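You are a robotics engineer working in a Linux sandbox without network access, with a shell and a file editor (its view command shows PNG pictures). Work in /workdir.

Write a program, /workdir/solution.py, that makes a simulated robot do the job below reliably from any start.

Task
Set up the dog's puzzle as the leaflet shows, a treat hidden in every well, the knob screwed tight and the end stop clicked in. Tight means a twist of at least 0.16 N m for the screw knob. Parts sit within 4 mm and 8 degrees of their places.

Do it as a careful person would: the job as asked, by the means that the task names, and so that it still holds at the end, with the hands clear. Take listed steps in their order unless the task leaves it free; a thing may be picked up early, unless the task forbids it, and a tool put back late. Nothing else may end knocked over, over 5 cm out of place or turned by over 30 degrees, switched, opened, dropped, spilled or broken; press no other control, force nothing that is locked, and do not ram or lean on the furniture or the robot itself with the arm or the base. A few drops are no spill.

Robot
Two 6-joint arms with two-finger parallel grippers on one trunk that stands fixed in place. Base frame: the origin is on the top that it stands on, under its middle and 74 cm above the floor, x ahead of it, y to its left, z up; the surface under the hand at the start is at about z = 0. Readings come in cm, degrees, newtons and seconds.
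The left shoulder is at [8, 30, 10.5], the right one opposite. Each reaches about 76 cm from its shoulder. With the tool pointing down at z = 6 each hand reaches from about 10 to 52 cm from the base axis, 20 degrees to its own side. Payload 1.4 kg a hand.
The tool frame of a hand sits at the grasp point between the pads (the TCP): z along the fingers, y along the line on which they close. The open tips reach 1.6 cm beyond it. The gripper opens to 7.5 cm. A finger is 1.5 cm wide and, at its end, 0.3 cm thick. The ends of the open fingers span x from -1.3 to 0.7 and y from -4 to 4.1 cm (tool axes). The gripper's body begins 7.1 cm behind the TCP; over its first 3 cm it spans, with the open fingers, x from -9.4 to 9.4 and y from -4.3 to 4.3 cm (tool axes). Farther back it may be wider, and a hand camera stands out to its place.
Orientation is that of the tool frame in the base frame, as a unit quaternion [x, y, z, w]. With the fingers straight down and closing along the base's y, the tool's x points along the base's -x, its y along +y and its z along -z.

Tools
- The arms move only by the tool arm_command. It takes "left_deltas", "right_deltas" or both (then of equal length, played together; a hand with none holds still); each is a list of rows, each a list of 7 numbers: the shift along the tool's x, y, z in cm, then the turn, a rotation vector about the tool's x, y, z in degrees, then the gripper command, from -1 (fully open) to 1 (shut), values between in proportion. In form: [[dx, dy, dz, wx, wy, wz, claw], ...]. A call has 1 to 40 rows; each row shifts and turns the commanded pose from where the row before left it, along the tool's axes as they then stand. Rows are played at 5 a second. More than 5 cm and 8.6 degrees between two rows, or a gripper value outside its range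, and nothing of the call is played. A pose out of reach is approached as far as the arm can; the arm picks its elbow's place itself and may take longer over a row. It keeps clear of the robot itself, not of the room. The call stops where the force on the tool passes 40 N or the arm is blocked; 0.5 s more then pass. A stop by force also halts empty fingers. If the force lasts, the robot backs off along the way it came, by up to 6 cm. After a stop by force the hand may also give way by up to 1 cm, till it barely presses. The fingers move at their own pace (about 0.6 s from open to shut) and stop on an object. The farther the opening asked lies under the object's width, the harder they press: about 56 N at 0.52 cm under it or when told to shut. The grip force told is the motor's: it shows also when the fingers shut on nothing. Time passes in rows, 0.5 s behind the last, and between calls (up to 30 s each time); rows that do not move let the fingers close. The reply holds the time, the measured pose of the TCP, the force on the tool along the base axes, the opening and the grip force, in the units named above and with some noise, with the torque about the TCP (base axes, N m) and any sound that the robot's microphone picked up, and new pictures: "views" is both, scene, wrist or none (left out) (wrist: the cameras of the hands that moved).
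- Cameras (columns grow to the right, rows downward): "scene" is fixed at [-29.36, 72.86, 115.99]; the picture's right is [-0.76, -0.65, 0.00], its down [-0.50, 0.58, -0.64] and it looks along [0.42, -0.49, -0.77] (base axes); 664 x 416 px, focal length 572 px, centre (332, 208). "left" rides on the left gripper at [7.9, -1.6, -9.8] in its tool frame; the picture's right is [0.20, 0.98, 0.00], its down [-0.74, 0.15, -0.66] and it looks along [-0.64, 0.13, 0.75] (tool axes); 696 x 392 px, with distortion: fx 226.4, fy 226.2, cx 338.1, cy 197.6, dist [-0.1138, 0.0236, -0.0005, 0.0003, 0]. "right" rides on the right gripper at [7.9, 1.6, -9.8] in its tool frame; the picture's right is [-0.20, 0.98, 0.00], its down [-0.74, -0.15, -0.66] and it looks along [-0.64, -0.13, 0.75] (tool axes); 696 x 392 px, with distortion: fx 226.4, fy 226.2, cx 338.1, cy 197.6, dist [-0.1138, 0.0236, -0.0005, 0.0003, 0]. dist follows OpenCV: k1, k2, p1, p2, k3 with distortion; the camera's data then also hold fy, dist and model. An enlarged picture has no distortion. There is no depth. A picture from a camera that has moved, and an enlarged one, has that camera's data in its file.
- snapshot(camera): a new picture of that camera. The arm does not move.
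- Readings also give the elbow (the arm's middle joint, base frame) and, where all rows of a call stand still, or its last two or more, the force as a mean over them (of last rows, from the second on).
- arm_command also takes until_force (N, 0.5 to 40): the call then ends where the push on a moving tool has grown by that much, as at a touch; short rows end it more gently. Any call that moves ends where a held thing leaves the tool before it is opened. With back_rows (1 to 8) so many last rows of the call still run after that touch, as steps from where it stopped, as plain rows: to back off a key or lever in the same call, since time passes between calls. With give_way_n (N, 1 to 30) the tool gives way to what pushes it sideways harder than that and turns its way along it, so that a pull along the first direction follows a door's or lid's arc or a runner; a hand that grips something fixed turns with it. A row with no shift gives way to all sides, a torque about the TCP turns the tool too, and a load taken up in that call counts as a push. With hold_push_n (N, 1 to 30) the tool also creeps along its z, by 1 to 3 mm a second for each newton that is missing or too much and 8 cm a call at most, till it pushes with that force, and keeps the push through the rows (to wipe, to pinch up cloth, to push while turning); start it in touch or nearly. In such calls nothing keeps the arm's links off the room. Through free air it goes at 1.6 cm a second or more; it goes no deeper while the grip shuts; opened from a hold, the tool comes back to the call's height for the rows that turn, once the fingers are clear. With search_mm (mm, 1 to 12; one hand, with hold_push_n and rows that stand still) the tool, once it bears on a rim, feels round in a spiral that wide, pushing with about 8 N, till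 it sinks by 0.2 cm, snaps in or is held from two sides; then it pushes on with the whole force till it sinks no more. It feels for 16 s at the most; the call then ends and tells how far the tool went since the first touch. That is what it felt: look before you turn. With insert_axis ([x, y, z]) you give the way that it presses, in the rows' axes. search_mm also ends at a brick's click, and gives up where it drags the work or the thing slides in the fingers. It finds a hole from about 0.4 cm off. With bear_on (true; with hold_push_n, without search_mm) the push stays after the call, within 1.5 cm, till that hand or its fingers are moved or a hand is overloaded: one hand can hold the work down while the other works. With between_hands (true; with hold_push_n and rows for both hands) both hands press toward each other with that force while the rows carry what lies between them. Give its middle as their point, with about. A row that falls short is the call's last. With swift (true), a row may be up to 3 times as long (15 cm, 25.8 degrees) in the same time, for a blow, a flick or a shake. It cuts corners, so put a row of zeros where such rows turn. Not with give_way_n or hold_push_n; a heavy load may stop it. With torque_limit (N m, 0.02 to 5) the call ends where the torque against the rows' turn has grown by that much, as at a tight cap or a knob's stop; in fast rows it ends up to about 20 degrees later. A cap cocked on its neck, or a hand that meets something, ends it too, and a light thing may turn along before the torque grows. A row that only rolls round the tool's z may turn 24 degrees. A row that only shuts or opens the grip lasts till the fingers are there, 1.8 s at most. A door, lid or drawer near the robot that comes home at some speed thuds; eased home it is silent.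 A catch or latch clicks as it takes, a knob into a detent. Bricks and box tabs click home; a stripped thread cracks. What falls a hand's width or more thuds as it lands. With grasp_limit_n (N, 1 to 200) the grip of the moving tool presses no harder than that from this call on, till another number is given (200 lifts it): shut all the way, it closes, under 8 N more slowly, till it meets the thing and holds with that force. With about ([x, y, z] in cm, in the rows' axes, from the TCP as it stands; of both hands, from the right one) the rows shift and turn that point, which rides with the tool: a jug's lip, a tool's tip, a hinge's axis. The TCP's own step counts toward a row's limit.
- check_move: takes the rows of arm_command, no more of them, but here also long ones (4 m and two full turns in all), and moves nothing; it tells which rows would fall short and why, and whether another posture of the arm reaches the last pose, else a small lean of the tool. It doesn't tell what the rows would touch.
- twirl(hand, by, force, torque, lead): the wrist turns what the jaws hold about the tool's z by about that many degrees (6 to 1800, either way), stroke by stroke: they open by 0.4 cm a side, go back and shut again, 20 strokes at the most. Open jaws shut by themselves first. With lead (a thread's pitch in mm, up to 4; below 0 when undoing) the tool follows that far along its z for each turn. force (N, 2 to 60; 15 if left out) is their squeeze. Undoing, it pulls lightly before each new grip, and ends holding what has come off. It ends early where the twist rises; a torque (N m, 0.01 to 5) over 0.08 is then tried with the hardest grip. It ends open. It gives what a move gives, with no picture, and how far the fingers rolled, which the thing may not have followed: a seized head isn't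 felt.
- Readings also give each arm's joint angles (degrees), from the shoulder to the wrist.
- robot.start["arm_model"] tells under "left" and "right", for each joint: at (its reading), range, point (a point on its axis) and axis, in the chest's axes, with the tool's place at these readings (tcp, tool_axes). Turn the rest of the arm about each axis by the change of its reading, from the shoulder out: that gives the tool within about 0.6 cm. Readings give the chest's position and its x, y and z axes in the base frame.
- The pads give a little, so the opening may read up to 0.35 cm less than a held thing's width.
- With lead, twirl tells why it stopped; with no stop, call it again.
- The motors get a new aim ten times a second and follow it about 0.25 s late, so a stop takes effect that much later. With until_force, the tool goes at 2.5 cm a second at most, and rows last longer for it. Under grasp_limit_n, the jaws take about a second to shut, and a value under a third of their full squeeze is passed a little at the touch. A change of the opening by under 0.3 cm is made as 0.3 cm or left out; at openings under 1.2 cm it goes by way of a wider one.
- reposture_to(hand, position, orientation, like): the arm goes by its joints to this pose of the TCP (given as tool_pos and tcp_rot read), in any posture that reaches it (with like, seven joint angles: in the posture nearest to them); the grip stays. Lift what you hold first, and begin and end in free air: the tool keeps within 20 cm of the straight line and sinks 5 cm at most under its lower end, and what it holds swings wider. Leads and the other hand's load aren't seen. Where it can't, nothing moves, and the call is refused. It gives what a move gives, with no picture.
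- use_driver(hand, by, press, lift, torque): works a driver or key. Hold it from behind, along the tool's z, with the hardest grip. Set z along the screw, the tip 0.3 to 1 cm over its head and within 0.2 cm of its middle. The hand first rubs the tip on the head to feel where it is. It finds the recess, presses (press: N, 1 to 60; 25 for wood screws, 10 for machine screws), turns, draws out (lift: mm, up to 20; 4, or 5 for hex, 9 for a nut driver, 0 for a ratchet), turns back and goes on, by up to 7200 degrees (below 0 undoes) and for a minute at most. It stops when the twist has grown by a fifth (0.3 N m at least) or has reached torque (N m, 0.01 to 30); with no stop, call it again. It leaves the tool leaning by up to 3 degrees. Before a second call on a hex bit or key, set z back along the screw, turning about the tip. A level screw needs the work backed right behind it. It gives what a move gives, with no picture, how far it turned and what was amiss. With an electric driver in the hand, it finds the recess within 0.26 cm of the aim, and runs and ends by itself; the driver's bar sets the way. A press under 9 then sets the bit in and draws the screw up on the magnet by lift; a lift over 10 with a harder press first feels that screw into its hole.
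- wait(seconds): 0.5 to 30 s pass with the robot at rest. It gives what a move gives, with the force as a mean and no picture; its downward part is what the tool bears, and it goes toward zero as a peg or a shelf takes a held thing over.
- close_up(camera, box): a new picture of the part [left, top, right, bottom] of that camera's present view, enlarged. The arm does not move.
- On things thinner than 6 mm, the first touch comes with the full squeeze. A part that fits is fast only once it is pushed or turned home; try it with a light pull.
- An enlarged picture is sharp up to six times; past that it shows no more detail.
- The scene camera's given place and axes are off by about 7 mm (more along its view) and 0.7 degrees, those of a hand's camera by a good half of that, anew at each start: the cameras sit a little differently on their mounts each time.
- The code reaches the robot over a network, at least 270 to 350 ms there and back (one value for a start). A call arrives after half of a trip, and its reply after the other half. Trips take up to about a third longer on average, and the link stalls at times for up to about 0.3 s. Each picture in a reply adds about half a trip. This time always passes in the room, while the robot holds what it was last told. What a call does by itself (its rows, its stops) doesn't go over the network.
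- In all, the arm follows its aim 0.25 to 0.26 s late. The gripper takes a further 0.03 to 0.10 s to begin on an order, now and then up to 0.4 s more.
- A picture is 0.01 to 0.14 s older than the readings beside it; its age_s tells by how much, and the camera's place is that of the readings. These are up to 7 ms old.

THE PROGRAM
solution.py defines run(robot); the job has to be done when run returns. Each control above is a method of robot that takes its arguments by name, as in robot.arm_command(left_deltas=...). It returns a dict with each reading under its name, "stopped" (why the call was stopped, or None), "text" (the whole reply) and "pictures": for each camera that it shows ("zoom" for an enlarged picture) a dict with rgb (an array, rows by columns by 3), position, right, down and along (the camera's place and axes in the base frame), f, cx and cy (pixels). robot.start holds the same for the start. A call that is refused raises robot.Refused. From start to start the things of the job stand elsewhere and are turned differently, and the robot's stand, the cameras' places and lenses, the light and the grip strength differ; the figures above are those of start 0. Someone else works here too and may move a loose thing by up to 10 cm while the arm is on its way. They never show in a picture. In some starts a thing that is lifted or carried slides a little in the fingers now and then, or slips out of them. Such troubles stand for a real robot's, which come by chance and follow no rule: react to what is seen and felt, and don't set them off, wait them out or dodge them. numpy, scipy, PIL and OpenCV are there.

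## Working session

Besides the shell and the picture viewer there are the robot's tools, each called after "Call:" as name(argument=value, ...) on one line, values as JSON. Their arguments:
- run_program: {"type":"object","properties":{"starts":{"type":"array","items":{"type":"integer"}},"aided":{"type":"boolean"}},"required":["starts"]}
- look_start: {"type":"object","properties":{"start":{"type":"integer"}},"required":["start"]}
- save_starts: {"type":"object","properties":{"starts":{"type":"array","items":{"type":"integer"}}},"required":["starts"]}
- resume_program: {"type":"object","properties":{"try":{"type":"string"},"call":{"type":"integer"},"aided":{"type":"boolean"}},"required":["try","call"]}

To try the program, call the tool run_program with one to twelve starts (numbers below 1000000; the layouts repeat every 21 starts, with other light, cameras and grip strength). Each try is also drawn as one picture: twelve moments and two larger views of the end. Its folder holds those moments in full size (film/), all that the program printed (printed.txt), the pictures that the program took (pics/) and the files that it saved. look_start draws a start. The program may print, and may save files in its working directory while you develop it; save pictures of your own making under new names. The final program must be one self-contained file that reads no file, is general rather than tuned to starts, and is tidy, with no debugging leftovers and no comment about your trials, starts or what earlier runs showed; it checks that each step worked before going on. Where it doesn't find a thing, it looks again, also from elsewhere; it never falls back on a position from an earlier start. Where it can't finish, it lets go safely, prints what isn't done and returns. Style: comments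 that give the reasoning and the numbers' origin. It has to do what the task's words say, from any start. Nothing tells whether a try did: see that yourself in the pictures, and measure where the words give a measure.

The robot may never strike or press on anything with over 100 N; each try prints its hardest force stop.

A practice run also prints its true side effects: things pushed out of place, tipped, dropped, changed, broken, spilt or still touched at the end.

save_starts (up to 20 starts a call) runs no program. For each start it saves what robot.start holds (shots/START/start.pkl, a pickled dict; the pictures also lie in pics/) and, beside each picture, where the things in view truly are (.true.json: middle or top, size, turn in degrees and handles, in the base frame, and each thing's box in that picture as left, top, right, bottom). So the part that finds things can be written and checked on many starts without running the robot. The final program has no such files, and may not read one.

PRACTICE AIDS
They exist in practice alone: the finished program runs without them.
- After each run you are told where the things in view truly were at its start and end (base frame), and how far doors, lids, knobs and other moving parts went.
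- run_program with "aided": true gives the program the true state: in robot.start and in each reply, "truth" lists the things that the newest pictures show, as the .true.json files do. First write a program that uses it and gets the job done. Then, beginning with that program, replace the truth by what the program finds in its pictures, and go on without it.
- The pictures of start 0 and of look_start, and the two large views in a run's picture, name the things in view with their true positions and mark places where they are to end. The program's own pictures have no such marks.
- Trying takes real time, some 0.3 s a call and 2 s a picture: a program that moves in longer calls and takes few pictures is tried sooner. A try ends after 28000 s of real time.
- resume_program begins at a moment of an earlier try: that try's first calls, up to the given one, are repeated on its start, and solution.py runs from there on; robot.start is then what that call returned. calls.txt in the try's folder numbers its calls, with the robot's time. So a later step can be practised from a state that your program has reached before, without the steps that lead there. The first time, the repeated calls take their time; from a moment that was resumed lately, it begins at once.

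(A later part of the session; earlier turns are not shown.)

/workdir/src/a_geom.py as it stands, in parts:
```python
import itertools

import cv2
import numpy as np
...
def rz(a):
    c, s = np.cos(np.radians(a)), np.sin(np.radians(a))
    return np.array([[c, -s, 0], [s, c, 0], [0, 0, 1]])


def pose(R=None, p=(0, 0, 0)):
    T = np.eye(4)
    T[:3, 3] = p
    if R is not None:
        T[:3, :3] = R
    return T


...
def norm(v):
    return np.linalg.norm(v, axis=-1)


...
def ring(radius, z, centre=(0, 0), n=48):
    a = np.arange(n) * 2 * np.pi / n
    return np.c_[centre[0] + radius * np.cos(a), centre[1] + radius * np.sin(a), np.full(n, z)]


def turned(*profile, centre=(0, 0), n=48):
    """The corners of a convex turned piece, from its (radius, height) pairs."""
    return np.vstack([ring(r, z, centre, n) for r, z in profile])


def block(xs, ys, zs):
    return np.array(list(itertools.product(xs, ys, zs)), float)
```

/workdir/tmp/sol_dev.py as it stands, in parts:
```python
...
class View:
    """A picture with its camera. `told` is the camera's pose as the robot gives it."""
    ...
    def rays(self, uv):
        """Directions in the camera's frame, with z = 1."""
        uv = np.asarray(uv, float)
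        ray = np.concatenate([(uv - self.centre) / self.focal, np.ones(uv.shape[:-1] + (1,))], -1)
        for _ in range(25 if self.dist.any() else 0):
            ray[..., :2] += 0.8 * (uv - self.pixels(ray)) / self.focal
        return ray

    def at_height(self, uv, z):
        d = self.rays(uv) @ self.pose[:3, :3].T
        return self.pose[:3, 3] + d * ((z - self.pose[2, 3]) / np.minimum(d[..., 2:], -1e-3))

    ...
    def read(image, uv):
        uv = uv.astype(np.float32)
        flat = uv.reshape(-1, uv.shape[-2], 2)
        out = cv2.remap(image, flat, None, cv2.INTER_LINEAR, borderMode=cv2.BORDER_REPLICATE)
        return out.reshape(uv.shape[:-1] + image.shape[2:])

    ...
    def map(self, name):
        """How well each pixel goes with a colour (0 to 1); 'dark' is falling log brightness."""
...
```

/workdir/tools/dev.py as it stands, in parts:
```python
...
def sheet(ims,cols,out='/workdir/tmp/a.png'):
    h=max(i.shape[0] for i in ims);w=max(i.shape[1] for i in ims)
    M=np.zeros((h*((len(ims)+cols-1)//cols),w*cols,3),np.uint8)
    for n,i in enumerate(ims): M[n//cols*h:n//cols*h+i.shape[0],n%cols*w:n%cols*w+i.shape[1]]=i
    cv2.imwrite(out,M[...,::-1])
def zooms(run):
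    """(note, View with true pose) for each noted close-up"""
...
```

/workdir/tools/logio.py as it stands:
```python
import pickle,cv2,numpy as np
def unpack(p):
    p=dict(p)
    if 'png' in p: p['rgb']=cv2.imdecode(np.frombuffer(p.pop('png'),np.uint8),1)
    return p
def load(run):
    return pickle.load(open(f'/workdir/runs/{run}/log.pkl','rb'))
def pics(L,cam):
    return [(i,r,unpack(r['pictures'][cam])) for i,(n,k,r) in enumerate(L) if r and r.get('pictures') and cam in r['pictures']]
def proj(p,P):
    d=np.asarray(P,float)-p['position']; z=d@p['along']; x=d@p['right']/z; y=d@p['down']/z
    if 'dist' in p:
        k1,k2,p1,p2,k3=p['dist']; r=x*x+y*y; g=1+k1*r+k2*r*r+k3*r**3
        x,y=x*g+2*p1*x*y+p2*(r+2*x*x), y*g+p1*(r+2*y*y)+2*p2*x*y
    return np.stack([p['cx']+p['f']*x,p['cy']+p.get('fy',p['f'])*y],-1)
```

View /workdir/tmp/a.png

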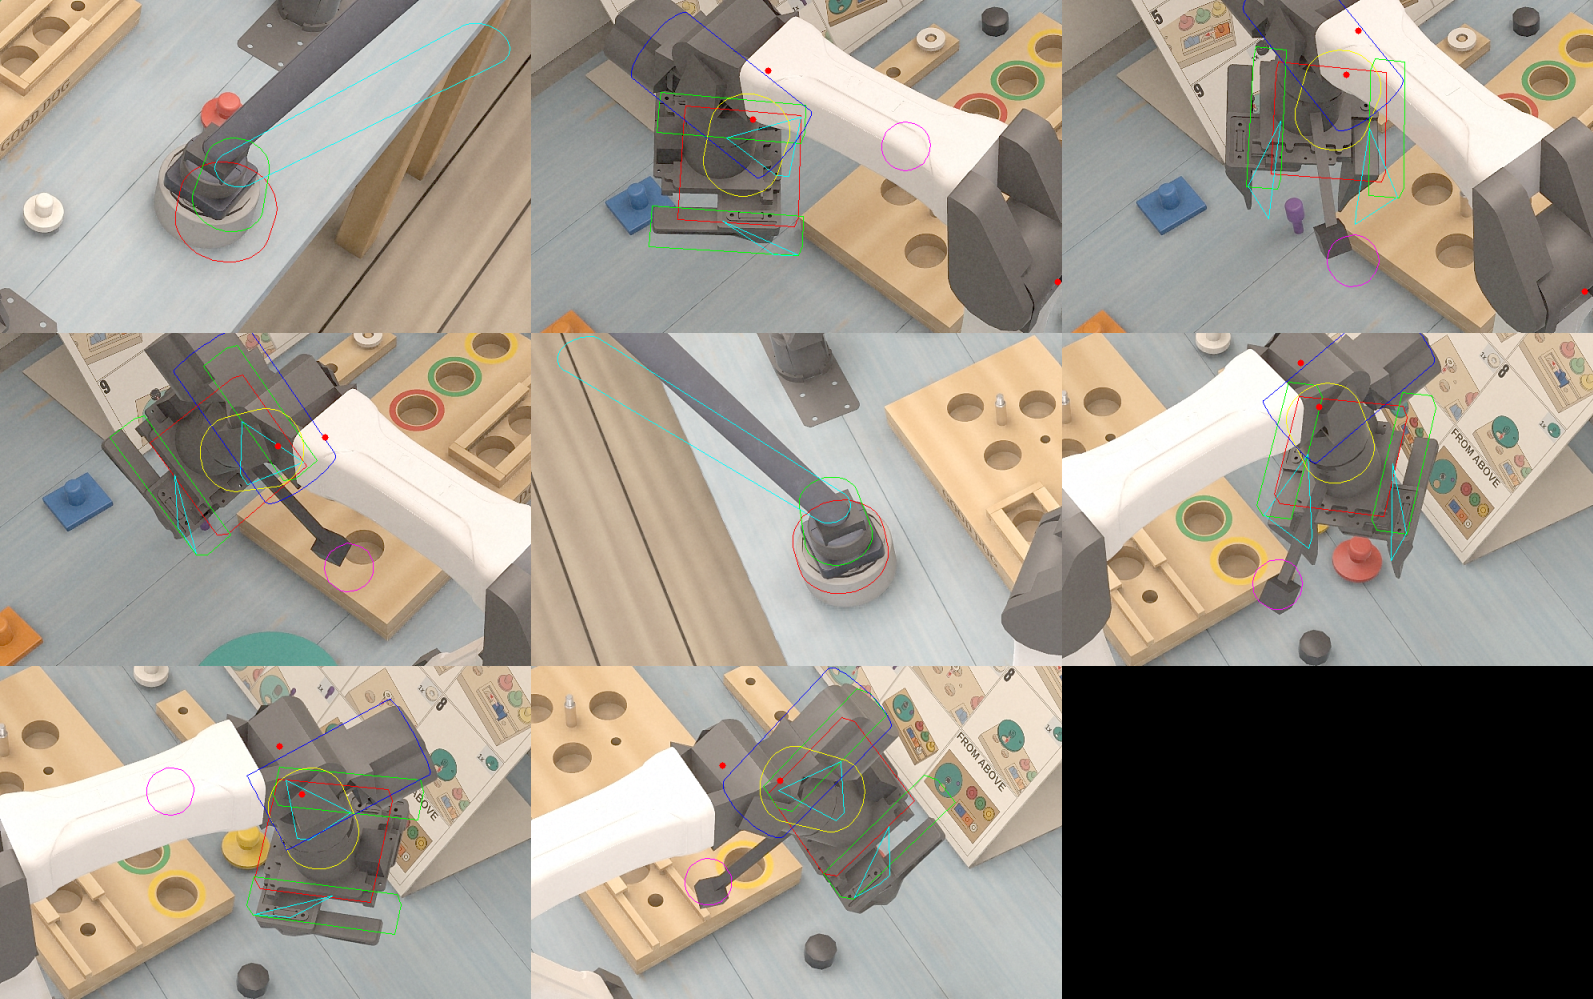

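```bash
cd /workdir
cat > tmp/mast.py <<'E'
import sys; sys.path.insert(0,'/workdir/tools')
from dev import *
for r,us,b in (('008_start0',[(232,137),(385,5)],(208,195)),('008_start13',[(822-531,497-333),(620-531,340-333)],(840-531,560-333))):
    v=zooms(r)[0][1]
    for u in us:
        d=v.pose[:3,:3]@v.rays(np.array(u)/.8); print(r,v.pose[:3,3]-d*v.pose[1,3]/d[1])
    print(v.at_height(np.array(b)/.8,2))
E
python3 tmp/mast.py
cat > src/b_parts.py <<'E'


# ---------------------------------------------------------------------------
# The puzzle's measures, from fitting these shapes to close-ups (good to about 0.03 cm).
# The board's frame lies on the table under its middle, x toward the channel's open end;
# a part's frame lies under its foot.
# ---------------------------------------------------------------------------

TOP = 3.3
WELL_RADIUS, WELL_FLOOR = 2.09, 1.25
POST = np.array([-9.8, 0.0])
SHOULDER, POST_TIP = 6.62, 7.9
CHANNEL_Y, RAIL_TOP, LIP_TOP, CHANNEL_MOUTH = -4.72, 4.2, 4.6, 15.6
DISC_WELLS = [POST + 4.7 * rz(a)[:2, 0] for a in (90, 210, 330)]
RING_WELLS = {c: np.array([3.0 + 6.3 * i, 5.2]) for i, c in enumerate(('red', 'green', 'yellow'))}
SLIDE_WELLS = [np.array([4.0, CHANNEL_Y]), np.array([9.45, CHANNEL_Y])]
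WELLS = DISC_WELLS + SLIDE_WELLS + list(RING_WELLS.values())
STOP_HOLE = np.array([14.25, CHANNEL_Y])
SMALL_HOLE = 5.5 * rz(30)[:2, 0]
PEG_HOLE = POST + SMALL_HOLE

SLAB = block((-19, 19), (-10, 10), (0, TOP))
FITTINGS = [block((0.4, 1.27), CHANNEL_Y + np.array([-3.4, 3.4]), (TOP, LIP_TOP)),
            turned((0.6, TOP), (0.6, SHOULDER), centre=POST, n=12),
            turned((0.4, SHOULDER), (0.4, POST_TIP), centre=POST, n=12)]
for side in (-1, 1):
    FITTINGS += [block((1.27, 19), CHANNEL_Y + side * np.array([2.58, 3.4]), (TOP, RAIL_TOP)),
                 block((1.27, 12.2), CHANNEL_Y + side * np.array([1.97, 3.4]), (RAIL_TOP, LIP_TOP))]

RACK_TOP, TRAY_FLOOR, TRAY_RIM = 2.0, 0.4, 0.9


def rod(radius, foot, top, bevel=0.0, centre=(0, 0), n=48):
    """A cylinder whose upper edge is rounded by `bevel`."""
    edge = [(radius - bevel * (1 - np.cos(a)), top - bevel * (1 - np.sin(a)))
            for a in np.linspace(0, np.pi / 2, 4 if bevel else 1)]
    return turned((radius, foot), *edge, centre=centre, n=n)


@dataclass(eq=False)
class Part:
    """A kind of loose part."""

    name: str
    colour: str
    pieces: list          # convex pieces, each as its corners
    width: float          # between the pads
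    tips: float           # how far above its foot the fingertips hold it
    squeeze: float        # N
    period: float = 0     # it looks the same after this turn; 0 if it is round
    flats: float = 0      # it can be gripped at every such turn; 0 if at any
    holes: tuple = ()     # radius, height and centre of each hole's upper rim
    floors: tuple = (0,)  # heights at which its foot may be found, the usual one first

    def __post_init__(self):
        self.corners = np.vstack(self.pieces)
        self.height = self.corners[:, 2].max()
        self.radius = norm(self.corners[:, :2]).max()


# The treat is a biscuit, so it is held with less than the 7 N that dent soft food.
TREAT = Part('treat', 'treat',
             [rod(0.51, 0, 1.35, centre=(x, y), n=20) for x in (-1.185, 1.185) for y in (-0.42, 0.42)]
             + [block((-1.185, 1.185), (-0.55, 0.55), (0, 1.35))],
             width=1.8, tips=0.6, squeeze=5, period=180, flats=180, floors=(TRAY_FLOOR, 0))
STOPPERS = {c: Part(c + ' stopper', c,
                    [rod(1.95, 0, 0.6), turned((2.55, 0.62), (2.55, 1.13), (0.9, 1.73)),
                     rod(0.9, 1.7, 2.73), rod(1.195, 2.73, 3.89, 0.2)],
                    width=2.4, tips=2.3, squeeze=18) for c in RING_WELLS}
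SLIDES = {c: Part(c + ' slide', c,
                  [block((-2.67, 2.67), (-2.47, 2.47), (0.02, 0.79)), rod(0.89, 0.79, 3.2, 0.2)],
                  width=1.8, tips=1.6, squeeze=18, period=180) for c in ('blue', 'orange')}
END_STOP = Part('end stop', 'white', [rod(0.7, 0, 1.05), rod(2.0, 1.05, 1.93), rod(0.9, 1.93, 3.95, 0.2)],
                width=1.8, tips=2.2, squeeze=25, floors=(0, RACK_TOP - 1.05))
SPACER = Part('spacer ring', 'white', [rod(1.6, 0, 0.5)], width=3.2, tips=0.08, squeeze=14,
              holes=((0.65, 0.5, (0, 0)),), floors=(RACK_TOP, 0))
DISC = Part('disc', 'teal', [rod(7.58, 0, 1.0, n=96), rod(1.5, 1.0, 2.8)], width=3.0, tips=1.25, squeeze=35,
            period=360, holes=((1.9, 1.0, (0, -4.7)), (0.59, 1.0, SMALL_HOLE), (0.65, 2.8, (0, 0))))
KNOB = Part('screw knob', 'black',
            [np.vstack([turned((1.6, 0), (1.6, 1.73), n=10), turned((0.9, 1.92), (0.1, 2.0), n=10)])],
            width=3.05, tips=0.35, squeeze=20, period=36, flats=36)
PEG = Part('locking peg', 'purple',
           [rod(0.485, 0, 2.52), np.vstack([ring(0.75, 2.52), rod(0.895, 2.66, 4.6, 0.15)])],
           width=1.8, tips=2.9, squeeze=18)
PARTS = [TREAT, *STOPPERS.values(), *SLIDES.values(), END_STOP, SPACER, DISC, KNOB, PEG]


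# ---------------------------------------------------------------------------
# The hand's measures in the tool frame, likewise from pictures.
# ---------------------------------------------------------------------------

TIP, FINGER_FRONT = 1.6, 0.7
# A finger is a wedge. Its sections: z, x of the back edge, and thickness at the front.
FINGER = [(TIP, -0.39, 0.28), (0.6, -1.3, 0.456), (-1.13, -2.88, 0.75), (-5.25, -5.4, 2.45), (-6.1, -5.4, 2.45)]


def fingers(gap):
    pieces = []
    for side in (-1, 1):
        cuts = [np.array([[back, 0, z], [back, 0.2, z], [0.69, 0, z], [0.69, thick, z]]) for z, back, thick in FINGER]
        pieces += [(np.vstack(pair) + [0, gap / 2, 0]) * [1, side, 1] for pair in zip(cuts, cuts[1:])]
    return pieces


def hand_body(gap):
    """The gripper's plate and motor, and the carriages that the fingers ride on."""
    return [block((-9.4, 0.9), (-4.8, 4.8), (-9, -6.9)), turned((3, -9), (3, -16), centre=(-4.4, 0), n=12),
            *(block((-9.6, 0.9), (side * gap / 2, side * (gap / 2 + 2.7)), (-8, -5.9)) for side in (-1, 1))]
E
python3 - <<'E'
s=open('/workdir/src/a_geom.py').read()
s=s.replace("import itertools\n","import itertools\nfrom dataclasses import dataclass\n")
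open('/workdir/src/a_geom.py','w').write(s)
E
cat > tmp/cm.py <<'E'
import sys; sys.path.insert(0,'/workdir/tools')
from dev import *
PAL=dict(table=(150,170,190),white=(255,255,255),black=(0,0,0),wood=(220,180,110),treat=(140,70,20),orange=(255,130,0),yellow=(255,255,0),red=(255,0,0),green=(0,200,0),teal=(0,170,160),blue=(0,0,255),purple=(170,0,220))
def classes(v):
    M=np.stack([v.map(k) for k in PAL],-1); im=np.array(list(PAL.values()),np.uint8)[M.argmax(-1)]; im[M.max(-1)<.5]=(255,0,255); return im
if __name__=='__main__':
    Z=zooms('007_start13'); ims=[]
    for i in (8,12,14,15,17,20,23,30,31,32,34,37,39,42,45,51):
        v=Z[i][1]; ims.append(cv2.resize(classes(v),None,fx=.4,fy=.4,interpolation=cv2.INTER_NEAREST))
    for s in (0,3,7,9):
        D=pickle.load(open(f'/workdir/shots/{s}/start.pkl','rb'))
        for c in ('left','right'): ims.append(cv2.resize(classes(View(D['pictures'][c])),None,fx=.4,fy=.4,interpolation=cv2.INTER_NEAREST))
    sheet(ims,4)
E
python3 tmp/cm.py
```

```text
008_start0 [ 1.2    0.    13.239]
008_start0 [-8.335  0.    38.722]
[ 2.364 -0.341  2.   ]
008_start13 [-0.602  0.    11.066]
008_start13 [-12.951   0.     40.258]
[-0.767 -1.711  2.   ]
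```

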